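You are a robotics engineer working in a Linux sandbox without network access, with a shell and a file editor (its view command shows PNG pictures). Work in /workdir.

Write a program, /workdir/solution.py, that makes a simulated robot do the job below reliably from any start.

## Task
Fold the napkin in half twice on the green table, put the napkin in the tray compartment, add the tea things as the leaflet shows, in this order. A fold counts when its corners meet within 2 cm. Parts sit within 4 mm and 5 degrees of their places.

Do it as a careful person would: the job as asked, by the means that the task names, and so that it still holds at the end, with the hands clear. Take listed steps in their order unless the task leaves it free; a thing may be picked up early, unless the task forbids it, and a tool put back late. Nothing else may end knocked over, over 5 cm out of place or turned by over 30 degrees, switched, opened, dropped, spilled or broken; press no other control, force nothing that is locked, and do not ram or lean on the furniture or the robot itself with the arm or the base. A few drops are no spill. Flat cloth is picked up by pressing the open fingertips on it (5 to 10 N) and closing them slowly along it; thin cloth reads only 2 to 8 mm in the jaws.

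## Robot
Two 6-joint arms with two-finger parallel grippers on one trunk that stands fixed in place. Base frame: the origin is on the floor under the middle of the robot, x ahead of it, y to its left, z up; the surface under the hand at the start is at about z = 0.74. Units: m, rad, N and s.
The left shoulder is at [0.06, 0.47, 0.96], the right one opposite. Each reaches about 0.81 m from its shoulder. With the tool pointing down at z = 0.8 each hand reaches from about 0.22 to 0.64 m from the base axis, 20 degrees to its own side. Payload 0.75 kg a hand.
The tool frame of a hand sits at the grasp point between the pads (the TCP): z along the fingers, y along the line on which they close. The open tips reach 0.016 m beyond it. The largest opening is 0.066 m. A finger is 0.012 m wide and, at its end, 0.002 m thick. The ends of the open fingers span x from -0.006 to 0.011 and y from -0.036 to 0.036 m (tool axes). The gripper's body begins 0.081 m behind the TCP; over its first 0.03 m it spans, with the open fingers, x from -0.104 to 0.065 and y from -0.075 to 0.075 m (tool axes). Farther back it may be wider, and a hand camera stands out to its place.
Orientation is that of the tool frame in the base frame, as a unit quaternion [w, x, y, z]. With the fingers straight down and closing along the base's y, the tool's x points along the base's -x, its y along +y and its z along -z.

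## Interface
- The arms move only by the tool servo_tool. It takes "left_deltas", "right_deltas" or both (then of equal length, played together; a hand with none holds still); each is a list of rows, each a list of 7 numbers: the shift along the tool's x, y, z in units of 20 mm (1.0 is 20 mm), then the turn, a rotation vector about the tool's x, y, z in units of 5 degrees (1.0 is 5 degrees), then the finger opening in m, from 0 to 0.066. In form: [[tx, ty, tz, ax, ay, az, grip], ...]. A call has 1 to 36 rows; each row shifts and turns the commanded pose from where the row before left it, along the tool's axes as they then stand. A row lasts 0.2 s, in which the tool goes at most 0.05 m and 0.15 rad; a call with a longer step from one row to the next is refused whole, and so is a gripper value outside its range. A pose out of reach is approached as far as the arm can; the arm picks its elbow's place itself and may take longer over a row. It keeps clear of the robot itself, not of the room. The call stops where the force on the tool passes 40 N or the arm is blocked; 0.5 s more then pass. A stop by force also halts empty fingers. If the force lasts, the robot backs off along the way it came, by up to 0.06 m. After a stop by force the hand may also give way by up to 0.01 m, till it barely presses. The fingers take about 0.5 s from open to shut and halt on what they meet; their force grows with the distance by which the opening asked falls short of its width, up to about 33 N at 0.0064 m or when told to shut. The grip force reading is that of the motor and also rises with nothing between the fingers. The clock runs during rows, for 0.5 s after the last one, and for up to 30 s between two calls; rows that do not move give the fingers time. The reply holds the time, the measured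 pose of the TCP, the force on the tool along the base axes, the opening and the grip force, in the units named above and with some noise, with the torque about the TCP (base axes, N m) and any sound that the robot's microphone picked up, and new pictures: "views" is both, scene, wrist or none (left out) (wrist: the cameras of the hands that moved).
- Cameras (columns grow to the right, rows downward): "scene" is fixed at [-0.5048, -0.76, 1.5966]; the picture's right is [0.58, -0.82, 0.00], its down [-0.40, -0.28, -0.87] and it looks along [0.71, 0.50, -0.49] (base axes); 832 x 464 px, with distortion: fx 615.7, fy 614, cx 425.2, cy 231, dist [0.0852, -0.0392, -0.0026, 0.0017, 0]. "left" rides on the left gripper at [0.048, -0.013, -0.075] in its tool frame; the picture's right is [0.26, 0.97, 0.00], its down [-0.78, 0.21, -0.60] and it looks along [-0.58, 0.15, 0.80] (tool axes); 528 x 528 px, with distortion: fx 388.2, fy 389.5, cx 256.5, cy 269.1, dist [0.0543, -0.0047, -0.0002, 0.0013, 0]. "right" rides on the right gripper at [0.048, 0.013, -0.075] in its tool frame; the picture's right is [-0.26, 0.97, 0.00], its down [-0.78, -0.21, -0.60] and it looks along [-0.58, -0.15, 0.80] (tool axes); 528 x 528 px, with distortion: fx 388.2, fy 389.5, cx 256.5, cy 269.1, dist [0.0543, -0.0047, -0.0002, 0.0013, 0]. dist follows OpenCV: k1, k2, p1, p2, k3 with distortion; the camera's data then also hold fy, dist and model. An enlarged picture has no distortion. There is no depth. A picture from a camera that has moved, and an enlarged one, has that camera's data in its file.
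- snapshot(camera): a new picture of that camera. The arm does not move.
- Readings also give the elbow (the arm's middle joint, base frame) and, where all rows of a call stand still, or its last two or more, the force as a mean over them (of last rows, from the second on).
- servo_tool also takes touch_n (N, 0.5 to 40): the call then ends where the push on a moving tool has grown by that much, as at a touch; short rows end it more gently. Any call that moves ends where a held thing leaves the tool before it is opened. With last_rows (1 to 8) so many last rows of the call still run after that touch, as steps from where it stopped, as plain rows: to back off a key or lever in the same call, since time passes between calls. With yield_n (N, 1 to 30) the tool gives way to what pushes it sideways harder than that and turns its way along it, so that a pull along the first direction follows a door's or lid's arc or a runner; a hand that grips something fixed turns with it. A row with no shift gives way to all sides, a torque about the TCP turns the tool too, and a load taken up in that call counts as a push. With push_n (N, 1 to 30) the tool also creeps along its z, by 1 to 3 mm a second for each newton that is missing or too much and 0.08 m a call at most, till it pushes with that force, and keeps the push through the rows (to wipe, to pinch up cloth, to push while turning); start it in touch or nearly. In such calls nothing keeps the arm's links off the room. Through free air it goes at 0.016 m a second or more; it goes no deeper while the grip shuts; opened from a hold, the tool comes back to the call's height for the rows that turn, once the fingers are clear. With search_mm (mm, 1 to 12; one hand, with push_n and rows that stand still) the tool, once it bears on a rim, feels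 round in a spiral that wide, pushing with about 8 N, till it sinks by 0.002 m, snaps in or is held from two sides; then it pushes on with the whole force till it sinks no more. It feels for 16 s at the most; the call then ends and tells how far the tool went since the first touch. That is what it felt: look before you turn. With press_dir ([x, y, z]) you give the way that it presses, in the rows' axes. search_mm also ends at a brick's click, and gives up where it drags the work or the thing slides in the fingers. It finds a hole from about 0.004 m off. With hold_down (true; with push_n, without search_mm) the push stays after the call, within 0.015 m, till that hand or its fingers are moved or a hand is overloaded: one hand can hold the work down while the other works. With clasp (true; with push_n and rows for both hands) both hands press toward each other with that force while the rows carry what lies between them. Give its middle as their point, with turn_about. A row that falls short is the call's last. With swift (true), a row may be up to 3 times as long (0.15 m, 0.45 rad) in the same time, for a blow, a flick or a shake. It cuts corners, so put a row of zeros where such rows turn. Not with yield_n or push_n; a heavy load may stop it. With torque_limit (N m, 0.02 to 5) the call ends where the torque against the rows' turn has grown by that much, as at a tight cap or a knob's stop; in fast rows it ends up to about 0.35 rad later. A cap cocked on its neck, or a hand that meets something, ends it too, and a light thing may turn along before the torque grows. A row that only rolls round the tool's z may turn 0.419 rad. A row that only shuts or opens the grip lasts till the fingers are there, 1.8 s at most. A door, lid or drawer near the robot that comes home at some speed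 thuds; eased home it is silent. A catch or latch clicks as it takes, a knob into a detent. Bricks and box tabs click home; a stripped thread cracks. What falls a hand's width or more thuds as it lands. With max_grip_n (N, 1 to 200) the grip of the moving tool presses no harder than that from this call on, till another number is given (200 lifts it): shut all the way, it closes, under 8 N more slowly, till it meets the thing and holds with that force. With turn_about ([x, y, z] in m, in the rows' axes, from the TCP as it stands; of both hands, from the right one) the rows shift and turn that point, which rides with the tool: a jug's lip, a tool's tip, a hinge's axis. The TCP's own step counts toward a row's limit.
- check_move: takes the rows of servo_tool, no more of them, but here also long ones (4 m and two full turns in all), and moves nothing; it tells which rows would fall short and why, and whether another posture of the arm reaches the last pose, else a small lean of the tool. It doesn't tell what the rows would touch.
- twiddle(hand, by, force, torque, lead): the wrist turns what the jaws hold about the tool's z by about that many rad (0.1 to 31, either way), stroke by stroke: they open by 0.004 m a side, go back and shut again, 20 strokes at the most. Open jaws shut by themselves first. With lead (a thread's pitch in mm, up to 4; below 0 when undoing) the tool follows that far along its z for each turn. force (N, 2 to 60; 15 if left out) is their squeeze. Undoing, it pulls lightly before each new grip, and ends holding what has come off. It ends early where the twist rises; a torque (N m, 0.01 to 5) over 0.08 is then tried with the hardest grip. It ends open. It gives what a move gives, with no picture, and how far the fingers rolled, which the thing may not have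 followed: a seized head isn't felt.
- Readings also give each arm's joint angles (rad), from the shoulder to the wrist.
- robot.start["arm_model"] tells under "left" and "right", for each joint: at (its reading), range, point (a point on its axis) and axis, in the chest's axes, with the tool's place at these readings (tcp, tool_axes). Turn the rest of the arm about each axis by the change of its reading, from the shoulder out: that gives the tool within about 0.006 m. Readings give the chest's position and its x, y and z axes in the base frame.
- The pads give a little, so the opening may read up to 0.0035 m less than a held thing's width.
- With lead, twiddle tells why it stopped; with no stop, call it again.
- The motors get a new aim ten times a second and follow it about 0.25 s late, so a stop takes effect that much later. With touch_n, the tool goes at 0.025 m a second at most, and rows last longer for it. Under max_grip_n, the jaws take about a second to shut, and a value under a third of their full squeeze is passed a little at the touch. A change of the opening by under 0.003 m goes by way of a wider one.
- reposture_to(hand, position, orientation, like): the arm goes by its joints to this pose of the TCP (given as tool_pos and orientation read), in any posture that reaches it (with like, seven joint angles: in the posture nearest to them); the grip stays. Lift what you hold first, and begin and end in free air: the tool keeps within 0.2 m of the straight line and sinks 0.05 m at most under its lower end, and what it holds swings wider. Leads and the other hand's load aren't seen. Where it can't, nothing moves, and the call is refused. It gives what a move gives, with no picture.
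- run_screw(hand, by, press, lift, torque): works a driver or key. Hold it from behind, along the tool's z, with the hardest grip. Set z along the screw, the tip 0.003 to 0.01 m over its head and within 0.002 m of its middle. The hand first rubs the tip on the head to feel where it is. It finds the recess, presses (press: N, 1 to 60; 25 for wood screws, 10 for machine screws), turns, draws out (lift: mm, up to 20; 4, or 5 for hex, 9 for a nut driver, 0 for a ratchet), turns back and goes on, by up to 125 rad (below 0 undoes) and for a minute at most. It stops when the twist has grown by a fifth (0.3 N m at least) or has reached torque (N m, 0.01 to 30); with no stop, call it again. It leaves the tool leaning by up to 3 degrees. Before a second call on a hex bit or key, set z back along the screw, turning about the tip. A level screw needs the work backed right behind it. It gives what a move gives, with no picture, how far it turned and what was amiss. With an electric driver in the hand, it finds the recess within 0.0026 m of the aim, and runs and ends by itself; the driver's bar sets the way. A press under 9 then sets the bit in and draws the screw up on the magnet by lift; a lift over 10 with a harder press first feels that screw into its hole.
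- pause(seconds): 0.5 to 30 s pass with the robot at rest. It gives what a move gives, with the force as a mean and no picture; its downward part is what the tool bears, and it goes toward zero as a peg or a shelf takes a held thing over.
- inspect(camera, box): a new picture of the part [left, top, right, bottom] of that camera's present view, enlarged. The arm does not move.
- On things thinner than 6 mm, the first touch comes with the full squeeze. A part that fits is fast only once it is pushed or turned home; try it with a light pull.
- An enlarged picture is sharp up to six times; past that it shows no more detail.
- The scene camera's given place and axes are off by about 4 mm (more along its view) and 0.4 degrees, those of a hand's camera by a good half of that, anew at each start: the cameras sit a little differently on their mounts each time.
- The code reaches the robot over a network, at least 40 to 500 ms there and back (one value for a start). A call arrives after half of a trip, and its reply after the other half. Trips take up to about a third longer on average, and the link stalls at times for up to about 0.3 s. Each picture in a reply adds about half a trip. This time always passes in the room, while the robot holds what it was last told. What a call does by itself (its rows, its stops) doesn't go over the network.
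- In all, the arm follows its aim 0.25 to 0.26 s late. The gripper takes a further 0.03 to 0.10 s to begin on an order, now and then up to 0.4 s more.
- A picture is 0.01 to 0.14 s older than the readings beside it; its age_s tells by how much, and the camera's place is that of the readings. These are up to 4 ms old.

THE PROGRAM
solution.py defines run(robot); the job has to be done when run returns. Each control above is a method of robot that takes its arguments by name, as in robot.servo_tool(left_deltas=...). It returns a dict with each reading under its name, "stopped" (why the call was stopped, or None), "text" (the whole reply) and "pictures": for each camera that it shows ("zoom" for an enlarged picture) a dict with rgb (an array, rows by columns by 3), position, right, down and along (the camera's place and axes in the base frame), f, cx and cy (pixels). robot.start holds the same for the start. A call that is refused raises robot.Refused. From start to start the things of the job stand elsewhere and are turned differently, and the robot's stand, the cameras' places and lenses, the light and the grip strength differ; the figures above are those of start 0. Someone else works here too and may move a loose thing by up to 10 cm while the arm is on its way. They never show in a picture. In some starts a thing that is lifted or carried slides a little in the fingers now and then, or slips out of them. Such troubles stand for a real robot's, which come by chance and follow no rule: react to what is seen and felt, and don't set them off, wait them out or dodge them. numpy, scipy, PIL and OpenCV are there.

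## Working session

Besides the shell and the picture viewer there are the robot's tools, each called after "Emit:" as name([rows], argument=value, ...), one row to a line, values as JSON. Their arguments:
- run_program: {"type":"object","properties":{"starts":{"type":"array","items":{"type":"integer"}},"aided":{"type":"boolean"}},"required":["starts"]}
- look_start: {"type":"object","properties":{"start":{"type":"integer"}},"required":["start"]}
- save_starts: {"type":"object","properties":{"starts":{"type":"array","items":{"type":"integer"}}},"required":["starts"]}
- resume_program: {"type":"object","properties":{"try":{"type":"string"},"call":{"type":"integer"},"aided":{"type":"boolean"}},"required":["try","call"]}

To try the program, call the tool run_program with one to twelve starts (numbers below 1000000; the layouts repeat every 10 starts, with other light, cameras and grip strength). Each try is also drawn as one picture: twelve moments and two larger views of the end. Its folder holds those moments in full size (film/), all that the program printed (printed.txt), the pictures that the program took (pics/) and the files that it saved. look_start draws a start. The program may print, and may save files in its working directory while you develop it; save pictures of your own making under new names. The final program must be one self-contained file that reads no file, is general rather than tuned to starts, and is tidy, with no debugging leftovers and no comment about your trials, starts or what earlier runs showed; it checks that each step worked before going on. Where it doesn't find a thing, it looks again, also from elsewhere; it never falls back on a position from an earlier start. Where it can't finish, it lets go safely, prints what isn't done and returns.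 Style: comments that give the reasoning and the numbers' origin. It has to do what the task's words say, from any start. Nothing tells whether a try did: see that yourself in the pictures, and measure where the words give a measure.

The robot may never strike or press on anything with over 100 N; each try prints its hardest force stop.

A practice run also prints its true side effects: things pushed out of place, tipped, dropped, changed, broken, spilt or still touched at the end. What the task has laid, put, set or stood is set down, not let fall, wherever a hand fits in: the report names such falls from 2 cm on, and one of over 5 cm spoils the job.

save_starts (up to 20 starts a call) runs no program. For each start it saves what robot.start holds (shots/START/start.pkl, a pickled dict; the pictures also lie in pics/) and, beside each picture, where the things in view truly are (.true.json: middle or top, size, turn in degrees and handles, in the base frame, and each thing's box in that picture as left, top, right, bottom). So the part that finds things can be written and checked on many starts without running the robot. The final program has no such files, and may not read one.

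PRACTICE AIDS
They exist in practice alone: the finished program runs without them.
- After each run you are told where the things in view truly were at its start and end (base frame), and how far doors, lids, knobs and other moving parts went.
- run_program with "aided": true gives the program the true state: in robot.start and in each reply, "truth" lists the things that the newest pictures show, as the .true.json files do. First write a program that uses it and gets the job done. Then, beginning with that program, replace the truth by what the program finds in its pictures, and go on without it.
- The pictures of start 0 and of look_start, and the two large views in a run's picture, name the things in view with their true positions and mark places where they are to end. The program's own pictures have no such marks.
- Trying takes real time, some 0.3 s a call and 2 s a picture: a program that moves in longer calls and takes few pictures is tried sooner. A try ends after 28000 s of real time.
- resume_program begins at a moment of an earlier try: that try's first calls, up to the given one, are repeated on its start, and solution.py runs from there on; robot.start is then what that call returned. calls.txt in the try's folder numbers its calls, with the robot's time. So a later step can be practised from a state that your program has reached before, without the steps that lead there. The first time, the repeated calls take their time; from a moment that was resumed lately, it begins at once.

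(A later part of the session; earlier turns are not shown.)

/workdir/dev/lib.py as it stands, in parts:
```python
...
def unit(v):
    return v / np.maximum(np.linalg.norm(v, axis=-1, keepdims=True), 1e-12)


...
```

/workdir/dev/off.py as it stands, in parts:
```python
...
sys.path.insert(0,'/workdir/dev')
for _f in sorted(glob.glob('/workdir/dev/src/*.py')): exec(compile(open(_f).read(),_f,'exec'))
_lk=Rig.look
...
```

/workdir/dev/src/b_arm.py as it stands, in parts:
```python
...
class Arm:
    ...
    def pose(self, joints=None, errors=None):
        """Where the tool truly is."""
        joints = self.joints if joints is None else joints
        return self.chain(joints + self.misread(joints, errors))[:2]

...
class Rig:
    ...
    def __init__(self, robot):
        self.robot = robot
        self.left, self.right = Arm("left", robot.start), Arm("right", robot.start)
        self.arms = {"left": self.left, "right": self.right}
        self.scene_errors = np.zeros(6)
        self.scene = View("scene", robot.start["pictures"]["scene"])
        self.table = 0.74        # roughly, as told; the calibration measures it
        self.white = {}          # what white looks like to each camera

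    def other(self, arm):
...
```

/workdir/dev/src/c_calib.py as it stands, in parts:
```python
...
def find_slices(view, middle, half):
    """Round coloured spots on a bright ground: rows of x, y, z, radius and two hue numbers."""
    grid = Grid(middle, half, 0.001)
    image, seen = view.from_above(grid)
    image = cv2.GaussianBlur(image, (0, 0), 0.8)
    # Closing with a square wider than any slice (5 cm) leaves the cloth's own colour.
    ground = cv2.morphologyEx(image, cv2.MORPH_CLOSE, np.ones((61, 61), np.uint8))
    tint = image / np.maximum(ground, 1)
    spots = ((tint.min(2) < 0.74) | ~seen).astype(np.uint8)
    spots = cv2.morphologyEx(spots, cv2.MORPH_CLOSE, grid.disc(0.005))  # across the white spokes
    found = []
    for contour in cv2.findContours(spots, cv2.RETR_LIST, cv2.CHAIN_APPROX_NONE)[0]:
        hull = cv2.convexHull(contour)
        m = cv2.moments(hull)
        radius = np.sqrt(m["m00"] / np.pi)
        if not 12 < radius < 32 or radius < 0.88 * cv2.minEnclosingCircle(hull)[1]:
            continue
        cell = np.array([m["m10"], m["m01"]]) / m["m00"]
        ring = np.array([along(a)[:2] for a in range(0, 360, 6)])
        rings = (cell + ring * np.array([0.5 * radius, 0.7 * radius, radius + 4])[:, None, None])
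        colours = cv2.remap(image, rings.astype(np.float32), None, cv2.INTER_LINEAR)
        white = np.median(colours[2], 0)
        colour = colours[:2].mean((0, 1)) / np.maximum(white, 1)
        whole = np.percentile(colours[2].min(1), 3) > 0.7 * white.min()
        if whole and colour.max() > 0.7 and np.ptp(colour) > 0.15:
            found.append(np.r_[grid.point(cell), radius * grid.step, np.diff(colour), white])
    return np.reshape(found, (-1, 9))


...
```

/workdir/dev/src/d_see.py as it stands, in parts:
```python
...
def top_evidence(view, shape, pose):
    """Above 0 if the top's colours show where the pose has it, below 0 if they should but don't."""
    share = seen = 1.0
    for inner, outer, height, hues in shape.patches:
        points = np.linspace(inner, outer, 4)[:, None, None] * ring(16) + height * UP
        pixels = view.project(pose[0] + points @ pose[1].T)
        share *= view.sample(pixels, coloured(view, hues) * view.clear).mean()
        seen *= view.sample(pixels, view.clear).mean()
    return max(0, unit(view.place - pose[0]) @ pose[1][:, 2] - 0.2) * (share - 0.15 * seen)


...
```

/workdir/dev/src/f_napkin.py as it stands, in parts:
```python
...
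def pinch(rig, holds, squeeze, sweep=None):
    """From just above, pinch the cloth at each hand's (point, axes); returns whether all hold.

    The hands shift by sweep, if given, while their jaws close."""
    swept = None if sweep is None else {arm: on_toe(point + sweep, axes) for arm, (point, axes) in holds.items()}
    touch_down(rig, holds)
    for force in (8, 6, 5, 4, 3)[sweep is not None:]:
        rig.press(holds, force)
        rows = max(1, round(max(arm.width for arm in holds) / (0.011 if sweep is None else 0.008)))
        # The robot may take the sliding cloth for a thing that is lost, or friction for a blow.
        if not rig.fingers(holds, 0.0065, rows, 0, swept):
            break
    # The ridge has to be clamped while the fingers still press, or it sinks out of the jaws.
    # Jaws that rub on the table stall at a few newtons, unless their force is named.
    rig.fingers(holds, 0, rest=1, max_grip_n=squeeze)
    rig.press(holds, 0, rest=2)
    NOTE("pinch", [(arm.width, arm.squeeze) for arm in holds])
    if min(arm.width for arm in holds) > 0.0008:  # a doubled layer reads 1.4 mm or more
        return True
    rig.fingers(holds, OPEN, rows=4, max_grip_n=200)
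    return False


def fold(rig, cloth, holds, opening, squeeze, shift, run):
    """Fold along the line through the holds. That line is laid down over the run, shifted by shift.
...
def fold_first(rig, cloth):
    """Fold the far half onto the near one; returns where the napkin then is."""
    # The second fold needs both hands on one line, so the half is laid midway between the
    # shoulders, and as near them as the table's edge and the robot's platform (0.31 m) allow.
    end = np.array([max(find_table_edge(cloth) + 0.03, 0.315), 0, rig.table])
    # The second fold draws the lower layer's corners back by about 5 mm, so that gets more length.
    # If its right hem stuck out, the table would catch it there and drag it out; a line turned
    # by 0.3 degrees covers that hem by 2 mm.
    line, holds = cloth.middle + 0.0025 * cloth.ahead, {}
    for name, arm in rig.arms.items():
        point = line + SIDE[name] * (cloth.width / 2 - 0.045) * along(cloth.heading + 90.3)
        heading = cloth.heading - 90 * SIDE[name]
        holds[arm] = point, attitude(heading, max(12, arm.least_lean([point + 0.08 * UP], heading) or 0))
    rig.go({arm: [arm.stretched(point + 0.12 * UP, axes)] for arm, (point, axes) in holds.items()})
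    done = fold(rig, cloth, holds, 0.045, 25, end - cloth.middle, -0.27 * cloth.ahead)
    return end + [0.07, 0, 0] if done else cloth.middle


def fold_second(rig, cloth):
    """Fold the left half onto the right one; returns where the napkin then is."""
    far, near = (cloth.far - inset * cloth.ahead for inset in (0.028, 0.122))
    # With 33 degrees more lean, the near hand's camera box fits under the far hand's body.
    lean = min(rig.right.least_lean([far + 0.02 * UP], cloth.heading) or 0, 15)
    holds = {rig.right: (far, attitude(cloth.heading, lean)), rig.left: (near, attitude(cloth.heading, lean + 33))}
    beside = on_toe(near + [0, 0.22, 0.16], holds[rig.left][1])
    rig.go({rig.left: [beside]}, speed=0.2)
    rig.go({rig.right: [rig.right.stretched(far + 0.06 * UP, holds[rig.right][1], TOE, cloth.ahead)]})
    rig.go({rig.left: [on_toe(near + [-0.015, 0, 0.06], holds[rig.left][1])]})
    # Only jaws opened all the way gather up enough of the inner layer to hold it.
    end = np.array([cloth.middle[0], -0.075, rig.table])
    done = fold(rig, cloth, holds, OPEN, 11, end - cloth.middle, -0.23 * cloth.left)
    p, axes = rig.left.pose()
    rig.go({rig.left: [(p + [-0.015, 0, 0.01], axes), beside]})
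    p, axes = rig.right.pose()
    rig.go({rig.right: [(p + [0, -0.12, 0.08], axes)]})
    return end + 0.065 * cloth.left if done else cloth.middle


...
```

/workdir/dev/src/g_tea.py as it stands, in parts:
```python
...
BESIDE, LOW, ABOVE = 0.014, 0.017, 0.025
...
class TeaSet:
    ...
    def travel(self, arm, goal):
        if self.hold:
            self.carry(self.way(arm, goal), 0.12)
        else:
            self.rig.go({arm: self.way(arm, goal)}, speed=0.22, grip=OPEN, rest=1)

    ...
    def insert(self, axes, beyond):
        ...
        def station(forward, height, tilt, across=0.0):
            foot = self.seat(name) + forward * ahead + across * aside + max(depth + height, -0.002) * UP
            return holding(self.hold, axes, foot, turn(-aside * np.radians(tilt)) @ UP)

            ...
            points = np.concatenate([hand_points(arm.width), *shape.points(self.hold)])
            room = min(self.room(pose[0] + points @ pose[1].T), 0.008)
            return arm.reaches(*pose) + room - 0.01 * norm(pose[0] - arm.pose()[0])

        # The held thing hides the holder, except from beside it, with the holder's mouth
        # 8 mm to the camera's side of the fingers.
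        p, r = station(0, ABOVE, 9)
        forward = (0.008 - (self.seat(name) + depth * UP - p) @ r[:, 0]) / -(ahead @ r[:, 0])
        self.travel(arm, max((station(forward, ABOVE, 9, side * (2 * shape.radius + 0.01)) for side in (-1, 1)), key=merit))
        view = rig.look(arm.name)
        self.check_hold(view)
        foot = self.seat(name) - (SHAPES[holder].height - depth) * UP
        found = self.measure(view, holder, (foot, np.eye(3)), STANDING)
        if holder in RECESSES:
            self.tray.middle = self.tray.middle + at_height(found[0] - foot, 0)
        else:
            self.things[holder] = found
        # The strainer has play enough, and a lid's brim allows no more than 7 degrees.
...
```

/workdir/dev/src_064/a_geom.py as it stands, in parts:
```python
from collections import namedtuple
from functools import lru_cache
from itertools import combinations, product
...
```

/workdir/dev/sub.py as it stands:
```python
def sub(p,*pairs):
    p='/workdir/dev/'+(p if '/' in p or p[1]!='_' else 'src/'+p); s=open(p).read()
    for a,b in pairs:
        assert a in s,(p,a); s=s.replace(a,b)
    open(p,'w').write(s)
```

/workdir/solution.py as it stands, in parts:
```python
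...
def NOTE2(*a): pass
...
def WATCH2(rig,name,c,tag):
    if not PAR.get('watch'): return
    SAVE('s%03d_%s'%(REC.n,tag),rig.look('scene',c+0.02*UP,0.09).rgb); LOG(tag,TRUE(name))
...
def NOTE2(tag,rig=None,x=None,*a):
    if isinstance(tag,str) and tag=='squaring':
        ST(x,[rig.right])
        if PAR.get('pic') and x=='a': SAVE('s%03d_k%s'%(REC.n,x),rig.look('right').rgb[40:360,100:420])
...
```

```bash
cd /workdir/dev; cat > /tmp/s.py <<'E'
from sub import sub
sub('d_see.py',('''    return max(0, unit(view.place - pose[0]) @ pose[1][:, 2] - 0.2) * (share - 0.15 * seen)
''','''    # Seen more than 60 degrees from the side, a glossy foot mirrors the table and tells nothing.
    return max(0, 2 * unit(view.place - pose[0]) @ pose[1][:, 2] - 1) * (share - 0.15 * seen)
'''))
sub('c_calib.py',('''rows of x, y, z, radius and two hue numbers."""''','''rows of x, y, z, radius, two hue numbers
    and the ground's red, green and blue."""'''))
sub('b_arm.py',('''        self.white = {}          # what white looks like to each camera
''','''        self.whites = {}         # the cloth's colour round each slice, as each camera saw it
        self.white = {}          # what white looks like to each camera
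'''))
E
PYTHONPATH=. python3 /tmp/s.py; cat dbg.py hooks.py | head -150
```

```text
# ======== development harness (not part of the final program)
import pickle as _pk, base64 as _b64, zlib as _zl, time as _tm, traceback as _tb, sys as _sys
np.set_printoptions(precision=4, suppress=True, linewidth=200)
class Rec:
    def __init__(s, robot):
        s._r = robot; s.start = robot.start; s.Refused = robot.Refused; s.n = 0; s.truth = {}; s.clock = 0
        s._old = []
        if globals().get('REPLAY'):
            with open('/workdir/runs/%s/calls.pkl' % REPLAY[0], 'rb') as f: s._old = [_pk.load(f) for _ in range(REPLAY[1] + 1)]
            s.start = s._undump(0)
        s._f = open('calls.pkl', 'wb'); s._dump(('start', {}, dict(s.start))); s._see(s.start)
    def _undump(s, n):
        r = dict(s._old[n][2]); r['pictures'] = {k: {**p, 'rgb': cv2.imdecode(p['rgb'], 1)} for k, p in r['pictures'].items()}; return r
    def live(s): return s.n + 1 >= len(s._old)
    def _dump(s, x):
        n, kw, r = x; r = dict(r)
        r['pictures'] = {k: {**p, 'rgb': cv2.imencode('.png', p['rgb'])[1]} for k, p in (r.get('pictures') or {}).items()}
        _pk.dump((n, kw, r), s._f); s._f.flush()
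    def _see(s, r):
        for t in r.get('truth') or []: s.truth[t['name']] = t
        s.clock = r.get('clock', s.clock)
    def __getattr__(s, name):
        def f(**kw):
            if s.live(): r = getattr(s._r, name)(**kw)
            else:
                o = s._old[s.n + 1]; r = s._undump(s.n + 1)
                assert o[0] == name and all(np.shape(o[1].get(k)) == np.shape(v) and np.allclose(o[1][k], v, atol=2e-3) for k, v in kw.items() if 'deltas' in k), 'replay differs at %d' % (s.n + 1)
            s.n += 1; s._dump((name, kw, r)); s._see(r); s.last = r
            if r.get('stopped'): LOG('STOPPED', r['stopped'])
            for l in r['text'].split('\n'):
                if 'sound' in l or 'heard' in l: LOG('SOUND', l)
            return r
        return f
REC = None; _lf = None
def LOG(*a):
    global _lf
    _lf = _lf or open('log.txt', 'w')
    print('[%d %.0fs]' % (REC.n, REC.clock), *a, file=_lf); _lf.flush()
def NOTE(*a):
    a=[round(float(x),4) if isinstance(x,(float,np.floating)) else x for x in a]
    (LOG if REC else print)(*a)
def _plain(o, skip): return {k: v for k, v in o.__dict__.items() if k not in skip}
def CKPT(name, rig, **extra):
    d = dict(rig=_plain(rig, ('robot', 'left', 'right', 'arms', 'scene', 'go')), left=rig.left.__dict__, right=rig.right.__dict__, extra=extra,
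             scene={**_plain(rig.scene, ('rgb', 'clear', 'logs', 'hues')), 'shape': rig.scene.rgb.shape}, n=REC.n, truth=REC.truth)
    open('ckpt_%s.txt' % name, 'w').write(_b64.b64encode(_zl.compress(_pk.dumps(d))).decode()); LOG('CKPT', name)
def RESTORE(text):
    d = _pk.loads(_zl.decompress(_b64.b64decode(text)))
    while REC.n < d['n']: REC.n += 1; REC._dump(('pad', {}, {}))
    REC.truth = {**d.get('truth', {}), **({} if REC._old else REC.truth)}
    rig = Rig.__new__(Rig); rig.__dict__.update(d['rig']); rig.robot = REC; rig.arms = {}
    for h in SIDE:
        a = Arm.__new__(Arm); a.__dict__.update(d[h]); setattr(rig, h, a); rig.arms[h] = a
    rig.scene = View.__new__(View); rig.scene.__dict__.update(d['scene']); rig.scene.rgb = np.zeros(d['scene']['shape'], np.float32)
    return rig, d['extra']
_look = Rig.look
def _look2(self, *a, **k):
    v = _look(self, *a, **k); v.n = REC.n
    d = _plain(v, ('rgb', 'clear', 'logs', 'hues')); d.update(white=self.white.get(v.camera), table=self.table, truth=dict(REC.truth), caller=[f.name for f in _tb.extract_stack()[-5:-1]],
        arms={h: dict(x.__dict__) for h, x in self.arms.items()})
    with open('views.pkl', 'ab') as f: _pk.dump(d, f)
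    return v
Rig.look = _look2
_settle = Arm.settle
def _settle2(a):
    miss = a.chain(a.joints)[0] - a.chain(a.goal)[0] if hasattr(a, 'goal') else np.zeros(3)
    _settle(a)
    if REC:
        with open('settle.pkl', 'ab') as f: _pk.dump((REC.n, a.name, a.joints, a.aim, a.ahead, a.bias, a.chain(a.joints)[2][2], miss), f)
Arm.settle = _settle2
def SAVE(name, img): cv2.imwrite(name + '.png', np.clip(img, 0, 255).astype(np.uint8)[..., ::-1])
_run = run
def run(robot):
    global REC
    REC = Rec(robot); t0 = _tm.time()
    try: main(REC)
    except Exception: LOG(_tb.format_exc()); print(_tb.format_exc()[-150:])
    LOG('real time', _tm.time() - t0, 'cpu', _tm.process_time())
def NOTE2(*a): pass
def CORN(tag=''):
    t=REC.truth.get('napkin')
    if t:
        C=np.array(t['own_corners']); LOG(tag,'TRUE',C.mean(0),'top',t['top_z'],'d01,02,03,12,13,23',(1000*np.linalg.norm(C[:,None]-C,axis=2)[np.triu_indices(4,1)]).round(),((C-C.mean(0))[:,:2]*1e3).round().astype(int).tolist())
def TOPS(views,c,tag,half=0.2):
    g=Grid(c,half,half/300); L=[v.from_above(g) for v in views]; im=L[-1][0].copy(); im[~L[-1][1]]=L[0][0][~L[-1][1]]
    SAVE('s%03d_%s'%(REC.n,tag),np.rot90(im,1)[:,::-1])
_fc=find_cloth
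def find_cloth(rig,around):
    c=_fc(rig,around); CORN(); 
    if c.folds()!=0: TOPS(c.views,c.middle,'cloth',0.12 if c.folds()==2 else 0.2)
    CKPT('n%d'%REC.n,rig,middle=c.middle); return c
_ft=find_tray
def find_tray(rig,*a):
    t=_ft(rig,*a); CORN('tray'); TOPS([t.view],t.middle,'tray'); CKPT('n%d'%REC.n,rig,tray=(t.middle,t.heading)); return t
def WATCH(rig,tag,c,hands=('left',),scene=True):
    if scene: SAVE('s%03d_%s'%(REC.n,tag),rig.look('scene',np.array(c)+UP*0.04,0.17).rgb)
    for h in hands: SAVE('s%03d_%s'%(REC.n,tag+h[0]),rig.look(h).rgb)
    C=np.array(REC.truth['napkin']['own_corners']); T=np.array([a.pose()[0]+a.pose()[1]@TOE for a in (rig.left,rig.right)])
    LOG(tag,'tips',((T-[0,0,.74])*1e3).round().astype(int).tolist(),'C',((C-[0,0,.74])*1e3).round().astype(int).tolist())
TN=dict(zip(SHAPES,['pink tea beaker','steel tea strainer','panda lid','green tea caddy','yellow sugar pot','yellow sugar lid']))
def TRUE(name):
    t=REC.truth[TN[name]]; T=REC.truth['bamboo tea tray']; return 'T %s %s tilt %s yaw %s tray %s %s'%(name,((np.array(t['centre'])-T['centre'])*1e3).round().astype(int).tolist(),t.get('tilt'),t.get('yaw'),T['centre'][:2],T.get('yaw'))
def WATCH2(rig,name,c,tag):
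    if not PAR.get('watch'): return
    SAVE('s%03d_%s'%(REC.n,tag),rig.look('scene',c+0.02*UP,0.09).rgb); LOG(tag,TRUE(name))
_rf=refit
def refit(view,shape,pose,spread,others=()):
    r=_rf(view,shape,pose,spread,others); view.dbg=None; fit_shape(view,shape,r[0],[1e-5]*6,others,.002)
    im=view.drawn=getattr(view,'drawn',view.rgb.copy())
    if view.dbg:
        for e,g in zip(*view.dbg[:2]): cv2.circle(im,tuple(int(x) for x in e.round()),2,(0,0,255) if g else (255,0,0),-1)
    cv2.imwrite('f%03d.jpg'%view.n,np.clip(im,0,255).astype(np.uint8)[...,::-1])
    nm={id(s):n for n,s in SHAPES.items()}
    with open('fits.pkl','ab') as f: _pk.dump((view.n,'/'.join(x.name for x in _tb.extract_stack()[-3:-1]),nm[id(shape)],pose,spread,[(nm[id(s)],p) for s,p in others],r),f)
    return r
def CC(): return (np.array(REC.truth['napkin']['own_corners'])-[0,0,.74])*1e3
def ST(tag,holds=()):
    if 'napkin' in REC.truth: c=CC(); LOG('ST',tag,' '.join('%.1f'%(a.width*1e3) for a in holds),' | '.join('%d,%d,%d'%tuple(x) for x in c[[3,0,1,2]].round()),'=%d'%np.linalg.norm(c[:,None]-c,axis=2).max())
def NOTE2(tag,rig=None,x=None,*a):
    if isinstance(tag,str) and tag=='squaring':
        ST(x,[rig.right])
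        if PAR.get('pic') and x=='a': SAVE('s%03d_k%s'%(REC.n,x),rig.look('right').rgb[40:360,100:420])
_oc=outermost_corners
def outermost_corners(views,m,h):
    r=_oc(views,m,h); ST('look'); g=Grid(m-.01*along(h),.04,.00025); im=np.mean([v.from_above(g)[0] for v in views],0)
    for p in r or []: cv2.circle(im,tuple(int(x) for x in g.cell(p).round()),3,(255,0,0),-1)
    SAVE('s%03d_k'%REC.n,np.rot90(im,1)[:,::-1]); return r
```

```bash
cd /workdir/dev; cat > /tmp/s.py <<'E'
from sub import sub
sub('a_geom.py',('''from collections import namedtuple
''','''"""Fold the napkin twice, put it in the tray's compartment and add the tea things.

1. The arms and cameras are calibrated on the print of the flat napkin.
2. Both hands fold it twice; corners that have fanned out are slid together.
3. The right hand draws it into the compartment.
4. Each tea thing is found by its colours and outline, and put in as the leaflet shows.

The robot looks before and after each step, so it notices what has been moved or has slipped
and does the step again. A pose is (position, 3 x 3 axes) in the base frame. Lengths are in m;
headings, leans and tilts are in degrees.
"""
from collections import namedtuple
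'''))
sub('f_napkin.py',('''    for force in (8, 6, 5, 4, 3)[sweep is not None:]:
''','''    # The press starts within the 5 to 10 N that the task names, lower for a hand that has to
    # slide, and gets lighter each time that the closing is stopped.
    for force in (8, 6, 5, 4, 3)[sweep is not None:]:
'''),
('''    done = fold(rig, cloth, holds, 0.045, 25, end - cloth.middle, -0.27 * cloth.ahead)
''','''    # A single layer makes a thin ridge, which needs a hard squeeze (25 N) to stay in the jaws.
    done = fold(rig, cloth, holds, 0.045, 25, end - cloth.middle, -0.27 * cloth.ahead)
'''),
('''    # Only jaws opened all the way gather up enough of the inner layer to hold it.
    end = np.array([cloth.middle[0], -0.075, rig.table])
''','''    # The fold comes to lie right of the middle, on its way to the tray. Only jaws opened all the
    # way gather up enough of the inner layer, and a squeeze of much over 11 N presses it out again.
    end = np.array([cloth.middle[0], -0.075, rig.table])
'''))
E
PYTHONPATH=. python3 /tmp/s.py
cat > final.py <<'E'
import glob,re
s=''.join(open(f).read() for f in sorted(glob.glob('/workdir/dev/src/*.py')))
s=''.join(l for l in s.splitlines(True) if not re.match(r'\s*(NOTE2?\(|WATCH2\(|view\.dbg)',l))
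s=re.sub(r'\n{4,}','\n\n\n',s)
s=re.sub(r'\n+(# -{20,})',r'\n\n\n\1',s)
open('/workdir/solution.py','w').write(s)
print(len(s.splitlines()),max(map(len,s.splitlines())))
E
python3 final.py; cd ..; python3 -m py_compile solution.py; python3 dev/undef.py solution.py u; grep -n "NOTE\|WATCH\|dbg\|truth\|open(" solution.py; awk 'length>116{print FILENAME": "FNR": "length}' solution.py; ls shots | head -3; ls shots/0 shots/0/pics; python3 -c "
import json;d=json.load(open('/workdir/shots/0/pics/000_scene.true.json'));print(str(d)[:1500])"
```

```text
1827 124
unused {'run'}
solution.py: 469: 119
solution.py: 775: 118
solution.py: 1067: 118
solution.py: 1101: 118
solution.py: 1304: 117
solution.py: 1329: 118
solution.py: 1382: 119
solution.py: 1496: 117
solution.py: 1583: 119
solution.py: 1722: 124
solution.py: 1737: 118
solution.py: 1755: 118
solution.py: 1801: 118
0
1
10
shots/0:
pics
start.pkl

shots/0/pics:
000_left.json
000_left.png
000_left.true.json
000_right.json
000_right.png
000_right.true.json
000_scene.json
000_scene.png
000_scene.true.json
{'time_s': 0.0, 'things': [{'name': 'napkin', 'centre': [0.474, 0.04, 0.74], 'corners': [[0.323, -0.128, 0.74], [0.642, -0.111, 0.74], [0.625, 0.208, 0.74], [0.306, 0.191, 0.74]], 'top_z': 0.74, 'own_corners': [[0.306, 0.191, 0.74], [0.323, -0.128, 0.74], [0.642, -0.111, 0.74], [0.625, 0.208, 0.74]], 'lies_open': 1.0, 'box': [296, 239, 461, 342]}, {'name': 'green table', 'top': [0.614, 0.0, 0.74], 'size': [1.29, 0.71], 'yaw': -90.0}, {'name': 'tray compartment', 'top': [0.418, -0.315, 0.746], 'size': [0.234, 0.228], 'yaw': -90.0}, {'name': 'pink tea beaker', 'centre': [0.647, 0.395, 0.785], 'size': [0.06, 0.06, 0.09], 'yaw': -105.0, 'tilt': 0, 'foot_top_z': [0.74, 0.83], 'box': [319, 186, 342, 223]}, {'name': 'steel tea strainer',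 'centre': [0.472, 0.388, 0.773], 'size': [0.058, 0.058, 0.066], 'yaw': -102.0, 'tilt': 0, 'foot_top_z': [0.74, 0.806], 'box': [275, 217, 298, 247]}, {'name': 'panda lid', 'centre': [0.336, 0.434, 0.759], 'size': [0.06, 0.06, 0.039], 'yaw': -76.0, 'tilt': 0, 'foot_top_z': [0.74, 0.779], 'box': [226, 246, 250, 264]}, {'name': 'green tea caddy', 'centre': [0.578, 0.282, 0.771], 'size': [0.051, 0.051, 0.063], 'yaw': -62.0, 'tilt': 0, 'foot_top_z': [0.74, 0.803], 'box': [334, 215, 354, 243]}, {'name': 'yellow sugar pot', 'centre': [0.427, 0.282, 0.766], 'size': [0.048, 0.048, 0.052], 'yaw': -114.0, 'tilt': 0, 'foot_top_z': [0.74, 0.792], 'box': [294, 241, 315, 267]}, {'name': 'yellow sugar lid', 'centre': [0.343, 0.269, 0.755], 'size': [0.048, 0.048, 0.0
```

```bash
cd /workdir/dev; cat > /tmp/s.py <<'E'
from sub import sub
sub('g_tea.py',('''        self.travel(arm, max((station(forward, ABOVE, 9, side * (2 * shape.radius + 0.01)) for side in (-1, 1)), key=merit))
''','''        beside = [station(forward, ABOVE, 9, side * (2 * shape.radius + 0.01)) for side in (-1, 1)]
        self.travel(arm, max(beside, key=merit))
'''))
E
PYTHONPATH=. python3 /tmp/s.py; python3 final.py; cd ..; python3 -m py_compile solution.py; cp -r dev/src dev/src_074; cp solution.py dev/final_074.py
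```

```text
1828 119
```

Emit:
run_program(starts=[200,201,202,203,204,205,206,207,208,209])

```text
start 200: the program ran to its end; ended at 509 s after 275 calls; force stops 0; side effects: none; picture: runs/074_start200/film.png
truly, at the start (base frame, m): napkin middle [0.474, 0.04, 0.74], its own corners [[0.306, 0.191, 0.74], [0.323, -0.128, 0.74], [0.642, -0.111, 0.74], [0.625, 0.208, 0.74]], 100% lying open; green table top [0.614, 0.0, 0.74], turned -90.0 degrees; tray compartment top [0.418, -0.315, 0.746], turned -90.0 degrees; pink tea beaker middle [0.647, 0.395, 0.785], turned -105.0 degrees; steel tea strainer middle [0.472, 0.388, 0.773], turned -102.0 degrees; panda lid middle [0.336, 0.434, 0.759], turned -76.0 degrees; green tea caddy middle [0.578, 0.282, 0.771], turned -62.0 degrees; yellow sugar pot middle [0.427, 0.282, 0.766], turned -114.0 degrees; yellow sugar lid middle [0.343, 0.269, 0.755], turned -60.0 degrees; pink sticker tin middle [0.384, 1.035, 0.748], turned -6.0 degrees; yellow crayon pack middle [0.524, 1.03, 0.748], turned 5.0 degrees; bamboo tea tray middle [0.466, -0.315, 0.752], turned -90.0 degrees
truly, at the end (base frame, m): napkin middle [0.409, -0.313, 0.749], its own corners [[0.474, -0.228, 0.747], [0.479, -0.233, 0.747], [0.471, -0.229, 0.746], [0.473, -0.236, 0.748]], 21% lying open; green table top [0.614, 0.0, 0.74], turned -90.0 degrees; tray compartment top [0.419, -0.316, 0.746], turned -90.0 degrees; pink tea beaker middle [0.585, -0.232, 0.791], turned 180.0 degrees; steel tea strainer middle [0.586, -0.232, 0.819], turned -177.0 degrees; panda lid middle [0.586, -0.231, 0.864], turned -90.0 degrees; green tea caddy middle [0.585, -0.317, 0.777], turned -122.0 degrees; yellow sugar pot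 middle [0.585, -0.397, 0.772], turned -158.0 degrees; yellow sugar lid middle [0.584, -0.396, 0.806], turned -135.0 degrees; bamboo tea tray middle [0.467, -0.316, 0.752], turned -90.0 degrees
The napkin is folded and in the tray, and so are the tea things.

start 201: the program ran to its end; ended at 667 s after 345 calls; force stops 0; side effects: none; picture: runs/074_start201/film.png
truly, at the start (base frame, m): napkin middle [0.474, 0.04, 0.74], its own corners [[0.306, 0.191, 0.74], [0.323, -0.128, 0.74], [0.642, -0.111, 0.74], [0.625, 0.208, 0.74]], 100% lying open; green table top [0.614, 0.0, 0.74], turned -90.0 degrees; tray compartment top [0.418, -0.315, 0.746], turned -90.0 degrees; pink tea beaker middle [0.69, 0.318, 0.785], turned -56.0 degrees; steel tea strainer middle [0.537, 0.449, 0.773], turned -92.0 degrees; panda lid middle [0.315, 0.407, 0.759], turned -72.0 degrees; green tea caddy middle [0.692, 0.176, 0.771], turned -94.0 degrees; yellow sugar pot middle [0.556, 0.322, 0.766], turned -77.0 degrees; yellow sugar lid middle [0.475, 0.318, 0.755], turned -106.0 degrees; bamboo tea tray middle [0.466, -0.315, 0.752], turned -90.0 degrees
truly, at the end (base frame, m): napkin middle [0.41, -0.313, 0.75], its own corners [[0.474, -0.227, 0.748], [0.468, -0.227, 0.746], [0.466, -0.233, 0.746], [0.474, -0.239, 0.749]], 21% lying open; green table top [0.614, 0.0, 0.74], turned -90.0 degrees; tray compartment top [0.417, -0.315, 0.746], turned -90.0 degrees; pink tea beaker middle [0.584, -0.232, 0.791], turned -118.0 degrees; steel tea strainer middle [0.585, -0.231, 0.819], turned 177.0 degrees; panda lid middle [0.585, -0.23, 0.864], turned -88.0 degrees; green tea caddy middle [0.583, -0.317, 0.777], turned -123.0 degrees; yellow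 sugar pot middle [0.583, -0.398, 0.772], turned -141.0 degrees; yellow sugar lid middle [0.582, -0.398, 0.806], turned 165.0 degrees; bamboo tea tray middle [0.465, -0.315, 0.752], turned -90.0 degrees
The napkin is folded and in the tray, and so are the tea things.

start 202: the program ran to its end; ended at 521 s after 274 calls; force stops 0; side effects: none; picture: runs/074_start202/film.png
truly, at the start (base frame, m): napkin middle [0.474, 0.04, 0.74], its own corners [[0.306, 0.191, 0.74], [0.323, -0.128, 0.74], [0.642, -0.111, 0.74], [0.625, 0.208, 0.74]], 100% lying open; green table top [0.614, 0.0, 0.74], turned -90.0 degrees; tray compartment top [0.418, -0.315, 0.746], turned -90.0 degrees; pink tea beaker middle [0.648, 0.398, 0.785], turned -102.0 degrees; steel tea strainer middle [0.431, 0.388, 0.773], turned -56.0 degrees; panda lid middle [0.322, 0.419, 0.759], turned -69.0 degrees; green tea caddy middle [0.679, 0.177, 0.771], turned -85.0 degrees; yellow sugar pot middle [0.558, 0.32, 0.766], turned -127.0 degrees; yellow sugar lid middle [0.328, 0.297, 0.755], turned -123.0 degrees; bamboo tea tray middle [0.466, -0.315, 0.752], turned -90.0 degrees
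truly, at the end (base frame, m): napkin middle [0.411, -0.321, 0.75], its own corners [[0.474, -0.237, 0.747], [0.475, -0.24, 0.747], [0.475, -0.237, 0.746], [0.474, -0.242, 0.748]], 21% lying open; green table top [0.614, 0.0, 0.74], turned -90.0 degrees; tray compartment top [0.418, -0.315, 0.746], turned -90.0 degrees; pink tea beaker middle [0.584, -0.232, 0.791], turned -176.0 degrees; steel tea strainer middle [0.585, -0.233, 0.819], turned -131.0 degrees; panda lid middle [0.585, -0.233, 0.864], turned -90.0 degrees; green tea caddy middle [0.584, -0.317, 0.777], turned -130.0 degrees; yellow sugar pot middle [0.584, -0.398, 0.772], turned 171.0 degrees; yellow sugar lid middle [0.584, -0.398, 0.806], turned 164.0 degrees; bamboo tea tray middle [0.466, -0.315, 0.752], turned -90.0 degrees
The napkin is folded and in the tray, and so are the tea things.

start 203: the program ran to its end; ended at 780 s after 372 calls; force stops 0; side effects: none; picture: runs/074_start203/film.png
truly, at the start (base frame, m): napkin middle [0.474, 0.04, 0.74], its own corners [[0.306, 0.191, 0.74], [0.323, -0.128, 0.74], [0.642, -0.111, 0.74], [0.625, 0.208, 0.74]], 100% lying open; green table top [0.614, 0.0, 0.74], turned -90.0 degrees; tray compartment top [0.418, -0.315, 0.746], turned -90.0 degrees; pink tea beaker middle [0.556, 0.408, 0.785], turned -96.0 degrees; steel tea strainer middle [0.455, 0.405, 0.773], turned -81.0 degrees; panda lid middle [0.361, 0.439, 0.759], turned -78.0 degrees; green tea caddy middle [0.701, 0.286, 0.771], turned -100.0 degrees; yellow sugar pot middle [0.455, 0.327, 0.766], turned -74.0 degrees; yellow sugar lid middle [0.329, 0.306, 0.755], turned -61.0 degrees; bamboo tea tray middle [0.466, -0.315, 0.752], turned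 -90.0 degrees
truly, at the end (base frame, m): napkin middle [0.408, -0.321, 0.75], its own corners [[0.465, -0.241, 0.747], [0.461, -0.237, 0.747], [0.468, -0.243, 0.746], [0.463, -0.247, 0.75]], 21% lying open; green table top [0.614, 0.0, 0.74], turned -90.0 degrees; tray compartment top [0.417, -0.317, 0.746], turned -90.0 degrees; pink tea beaker middle [0.583, -0.234, 0.791], turned -166.0 degrees; steel tea strainer middle [0.584, -0.234, 0.819], turned -166.0 degrees; panda lid middle [0.583, -0.234, 0.864], turned -90.0 degrees; green tea caddy middle [0.584, -0.319, 0.777], turned -143.0 degrees; yellow sugar pot middle [0.584, -0.4, 0.772], turned -133.0 degrees; yellow sugar lid middle [0.584, -0.4, 0.806], turned -136.0 degrees; bamboo tea tray middle [0.465, -0.317, 0.752], turned -90.0 degrees
The napkin is folded and in the tray, and so are the tea things.

start 204: the program ran to its end; ended at 509 s after 286 calls; force stops 0; side effects: none; picture: runs/074_start204/film.png
truly, at the start (base frame, m): napkin middle [0.474, 0.04, 0.74], its own corners [[0.306, 0.191, 0.74], [0.323, -0.128, 0.74], [0.642, -0.112, 0.74], [0.625, 0.208, 0.74]], 100% lying open; green table top [0.614, 0.0, 0.74], turned -90.0 degrees; tray compartment top [0.418, -0.315, 0.746], turned -90.0 degrees; pink tea beaker middle [0.71, 0.292, 0.785], turned -128.0 degrees; steel tea strainer middle [0.466, 0.376, 0.773], turned -95.0 degrees; panda lid middle [0.334, 0.383, 0.759], turned -76.0 degrees; green tea caddy middle [0.618, 0.296, 0.771], turned -114.0 degrees; yellow sugar pot middle [0.498, 0.294, 0.766], turned -117.0 degrees; yellow sugar lid middle [0.408, 0.267, 0.755], turned -85.0 degrees; bamboo tea tray middle [0.466, -0.315,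 0.752], turned -90.0 degrees
truly, at the end (base frame, m): napkin middle [0.409, -0.318, 0.749], its own corners [[0.475, -0.239, 0.747], [0.464, -0.228, 0.747], [0.474, -0.233, 0.746], [0.474, -0.24, 0.748]], 21% lying open; green table top [0.614, 0.0, 0.74], turned -90.0 degrees; tray compartment top [0.418, -0.315, 0.746], turned -90.0 degrees; pink tea beaker middle [0.584, -0.235, 0.791], turned 154.0 degrees; steel tea strainer middle [0.583, -0.236, 0.819], turned -169.0 degrees; panda lid middle [0.582, -0.235, 0.864], turned -90.0 degrees; green tea caddy middle [0.583, -0.318, 0.777], turned -174.0 degrees; yellow sugar pot middle [0.581, -0.4, 0.772], turned -162.0 degrees; yellow sugar lid middle [0.581, -0.399, 0.806], turned -160.0 degrees; bamboo tea tray middle [0.466, -0.316, 0.752], turned -90.0 degrees
The napkin is folded and in the tray, and so are the tea things.

start 205: the program ran to its end; ended at 591 s after 298 calls; force stops 0; side effects: none; picture: runs/074_start205/film.png
truly, at the start (base frame, m): napkin middle [0.474, 0.04, 0.74], its own corners [[0.306, 0.191, 0.74], [0.323, -0.128, 0.74], [0.642, -0.112, 0.74], [0.625, 0.208, 0.74]], 100% lying open; green table top [0.614, 0.0, 0.74], turned -90.0 degrees; tray compartment top [0.418, -0.315, 0.746], turned -90.0 degrees; pink tea beaker middle [0.688, 0.423, 0.785], turned -65.0 degrees; steel tea strainer middle [0.447, 0.383, 0.773], turned -95.0 degrees; panda lid middle [0.341, 0.452, 0.759], turned -100.0 degrees; green tea caddy middle [0.634, 0.325, 0.771], turned -69.0 degrees; yellow sugar pot middle [0.551, 0.292, 0.766], turned -107.0 degrees; yellow sugar lid middle [0.313, 0.313, 0.755], turned -55.0 degrees; bamboo tea tray middle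 [0.466, -0.315, 0.752], turned -90.0 degrees
truly, at the end (base frame, m): napkin middle [0.409, -0.31, 0.75], its own corners [[0.466, -0.228, 0.748], [0.462, -0.224, 0.748], [0.469, -0.224, 0.746], [0.469, -0.236, 0.747]], 21% lying open; green table top [0.614, 0.0, 0.74], turned -90.0 degrees; tray compartment top [0.417, -0.316, 0.746], turned -90.0 degrees; pink tea beaker middle [0.582, -0.233, 0.791], turned -155.0 degrees; steel tea strainer middle [0.582, -0.234, 0.819], turned -169.0 degrees; panda lid middle [0.583, -0.234, 0.864], turned -89.0 degrees; green tea caddy middle [0.581, -0.319, 0.777], turned -120.0 degrees; yellow sugar pot middle [0.582, -0.397, 0.772], turned -166.0 degrees; yellow sugar lid middle [0.582, -0.398, 0.806], turned -129.0 degrees; bamboo tea tray middle [0.465, -0.316, 0.752], turned -90.0 degrees
The napkin is folded and in the tray, and so are the tea things.

start 206: the program ran to its end; ended at 649 s after 317 calls; force stops 0; side effects: none; picture: runs/074_start206/film.png
truly, at the start (base frame, m): napkin middle [0.474, 0.04, 0.74], its own corners [[0.306, 0.191, 0.74], [0.323, -0.128, 0.74], [0.642, -0.111, 0.74], [0.625, 0.208, 0.74]], 100% lying open; green table top [0.614, 0.0, 0.74], turned -90.0 degrees; tray compartment top [0.418, -0.315, 0.746], turned -90.0 degrees; pink tea beaker middle [0.613, 0.383, 0.785], turned -85.0 degrees; steel tea strainer middle [0.499, 0.395, 0.773], turned -53.0 degrees; panda lid middle [0.314, 0.4, 0.759], turned -66.0 degrees; green tea caddy middle [0.637, 0.272, 0.771], turned -109.0 degrees; yellow sugar pot middle [0.549, 0.306, 0.766], turned -92.0 degrees; yellow sugar lid middle [0.319, 0.262, 0.755], turned -98.0 degrees; bamboo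 tea tray middle [0.466, -0.315, 0.752], turned -90.0 degrees
truly, at the end (base frame, m): napkin middle [0.41, -0.315, 0.75], its own corners [[0.467, -0.234, 0.746], [0.459, -0.229, 0.747], [0.459, -0.23, 0.746], [0.465, -0.241, 0.747]], 20% lying open; green table top [0.614, 0.0, 0.74], turned -90.0 degrees; tray compartment top [0.418, -0.314, 0.746], turned -90.0 degrees; pink tea beaker middle [0.584, -0.231, 0.791], turned -163.0 degrees; steel tea strainer middle [0.585, -0.232, 0.819], turned -127.0 degrees; panda lid middle [0.586, -0.231, 0.864], turned -89.0 degrees; green tea caddy middle [0.584, -0.316, 0.777], turned -168.0 degrees; yellow sugar pot middle [0.583, -0.396, 0.772], turned -149.0 degrees; yellow sugar lid middle [0.582, -0.395, 0.806], turned -158.0 degrees; bamboo tea tray middle [0.466, -0.314, 0.752], turned -90.0 degrees
The napkin is folded and in the tray, and so are the tea things.

start 207: the program ran to its end; ended at 520 s after 276 calls; force stops 0; side effects: none; picture: runs/074_start207/film.png
truly, at the start (base frame, m): napkin middle [0.474, 0.04, 0.74], its own corners [[0.306, 0.191, 0.74], [0.323, -0.128, 0.74], [0.642, -0.112, 0.74], [0.625, 0.208, 0.74]], 100% lying open; green table top [0.614, 0.0, 0.74], turned -90.0 degrees; tray compartment top [0.418, -0.315, 0.746], turned -90.0 degrees; pink tea beaker middle [0.653, 0.32, 0.785], turned -66.0 degrees; steel tea strainer middle [0.476, 0.462, 0.773], turned -65.0 degrees; panda lid middle [0.352, 0.458, 0.759], turned -77.0 degrees; green tea caddy middle [0.695, 0.218, 0.771], turned -115.0 degrees; yellow sugar pot middle [0.521, 0.311, 0.766], turned -124.0 degrees; yellow sugar lid middle [0.407, 0.279, 0.755], turned -113.0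 degrees; bamboo tea tray middle [0.466, -0.315, 0.752], turned -90.0 degrees
truly, at the end (base frame, m): napkin middle [0.409, -0.324, 0.749], its own corners [[0.481, -0.244, 0.747], [0.474, -0.252, 0.747], [0.479, -0.253, 0.746], [0.484, -0.253, 0.748]], 20% lying open; green table top [0.614, 0.0, 0.74], turned -90.0 degrees; tray compartment top [0.416, -0.316, 0.746], turned -90.0 degrees; pink tea beaker middle [0.582, -0.234, 0.791], turned -139.0 degrees; steel tea strainer middle [0.583, -0.233, 0.819], turned -154.0 degrees; panda lid middle [0.583, -0.232, 0.864], turned -87.0 degrees; green tea caddy middle [0.582, -0.318, 0.777], turned -163.0 degrees; yellow sugar pot middle [0.582, -0.398, 0.772], turned -173.0 degrees; yellow sugar lid middle [0.582, -0.397, 0.806], turned 171.0 degrees; bamboo tea tray middle [0.464, -0.316, 0.752], turned -90.0 degrees
The napkin is folded and in the tray, and so are the tea things.

start 208: the program ran to its end; ended at 246 s after 112 calls; force stops 0; side effects: none; picture: runs/074_start208/film.png
truly, at the start (base frame, m): napkin middle [0.524, 0.04, 0.74], its own corners [[0.356, 0.191, 0.74], [0.373, -0.128, 0.74], [0.692, -0.112, 0.74], [0.675, 0.208, 0.74]], 100% lying open; green table top [0.664, 0.0, 0.74], turned -90.0 degrees; tray compartment top [0.468, -0.315, 0.746], turned -90.0 degrees; pink tea beaker middle [0.713, 0.334, 0.785], turned -111.0 degrees; steel tea strainer middle [0.618, 0.33, 0.773], turned -75.0 degrees; panda lid middle [0.391, 0.447, 0.759], turned -68.0 degrees; green tea caddy middle [0.643, 0.245, 0.771], turned -85.0 degrees; yellow sugar pot middle [0.53, 0.33, 0.766], turned -115.0 degrees; yellow sugar lid middle [0.438, 0.332, 0.755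], turned -86.0 degrees; pink sticker tin middle [0.434, 1.035, 0.748], turned -6.0 degrees
truly, at the end (base frame, m): napkin middle [0.456, -0.314, 0.753], its own corners [[0.52, -0.236, 0.746], [0.516, -0.241, 0.746], [0.508, -0.239, 0.746], [0.525, -0.248, 0.754]], 18% lying open; green table top [0.664, 0.0, 0.74], turned -90.0 degrees; tray compartment top [0.468, -0.315, 0.746], turned -90.0 degrees; pink tea beaker middle [0.713, 0.334, 0.785], turned -111.0 degrees; steel tea strainer middle [0.618, 0.33, 0.773], turned -75.0 degrees; panda lid middle [0.391, 0.447, 0.759], turned -68.0 degrees; green tea caddy middle [0.643, 0.245, 0.771], turned -85.0 degrees; yellow sugar pot middle [0.53, 0.33, 0.766], turned -115.0 degrees; yellow sugar lid middle [0.438, 0.332, 0.755], turned -86.0 degrees; bamboo tea tray middle [0.516, -0.315, 0.752], turned -90.0 degrees
Stopped: the napkin came undone on its way into the tray. Not done: put the napkin in the tray, add the beaker, add the strainer, add the panda lid, add the caddy, add the sugar pot, add the sugar lid.

start 209: the program ran to its end; ended at 519 s after 283 calls; force stops 0; side effects: none; picture: runs/074_start209/film.png
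truly, at the start (base frame, m): napkin middle [0.474, 0.04, 0.74], its own corners [[0.306, 0.191, 0.74], [0.323, -0.128, 0.74], [0.642, -0.111, 0.74], [0.625, 0.208, 0.74]], 100% lying open; green table top [0.614, 0.0, 0.74], turned -90.0 degrees; tray compartment top [0.418, -0.315, 0.746], turned -90.0 degrees; pink tea beaker middle [0.563, 0.424, 0.785], turned -96.0 degrees; steel tea strainer middle [0.457, 0.449, 0.773], turned -102.0 degrees; panda lid middle [0.45, 0.297, 0.759], turned -70.0 degrees; green tea caddy middle [0.674, 0.174, 0.771], turned -107.0 degrees; yellow sugar pot middle [0.568, 0.339, 0.766], turned -99.0 degrees; yellow sugar lid middle [0.317, 0.316, 0.755], turned -110.0 degrees; bamboo tea tray middle [0.466, -0.315, 0.752], turned -90.0 degrees
truly, at the end (base frame, m): napkin middle [0.411, -0.323, 0.75], its own corners [[0.471, -0.236, 0.747], [0.475, -0.246, 0.747], [0.469, -0.24, 0.746], [0.47, -0.24, 0.749]], 20% lying open; green table top [0.614, 0.0, 0.74], turned -90.0 degrees; tray compartment top [0.416, -0.316, 0.746], turned -90.0 degrees; pink tea beaker middle [0.582, -0.234, 0.791], turned 172.0 degrees; steel tea strainer middle [0.583, -0.234, 0.819], turned 165.0 degrees; panda lid middle [0.584, -0.233, 0.864], turned -91.0 degrees; green tea caddy middle [0.582, -0.319, 0.777], turned -167.0 degrees; yellow sugar pot middle [0.581, -0.401, 0.772], turned -156.0 degrees; yellow sugar lid middle [0.581, -0.4, 0.806], turned 176.0 degrees; bamboo tea tray middle [0.464, -0.316, 0.752], turned -90.0 degrees
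The napkin is folded and in the tray, and so are the tea things.
```

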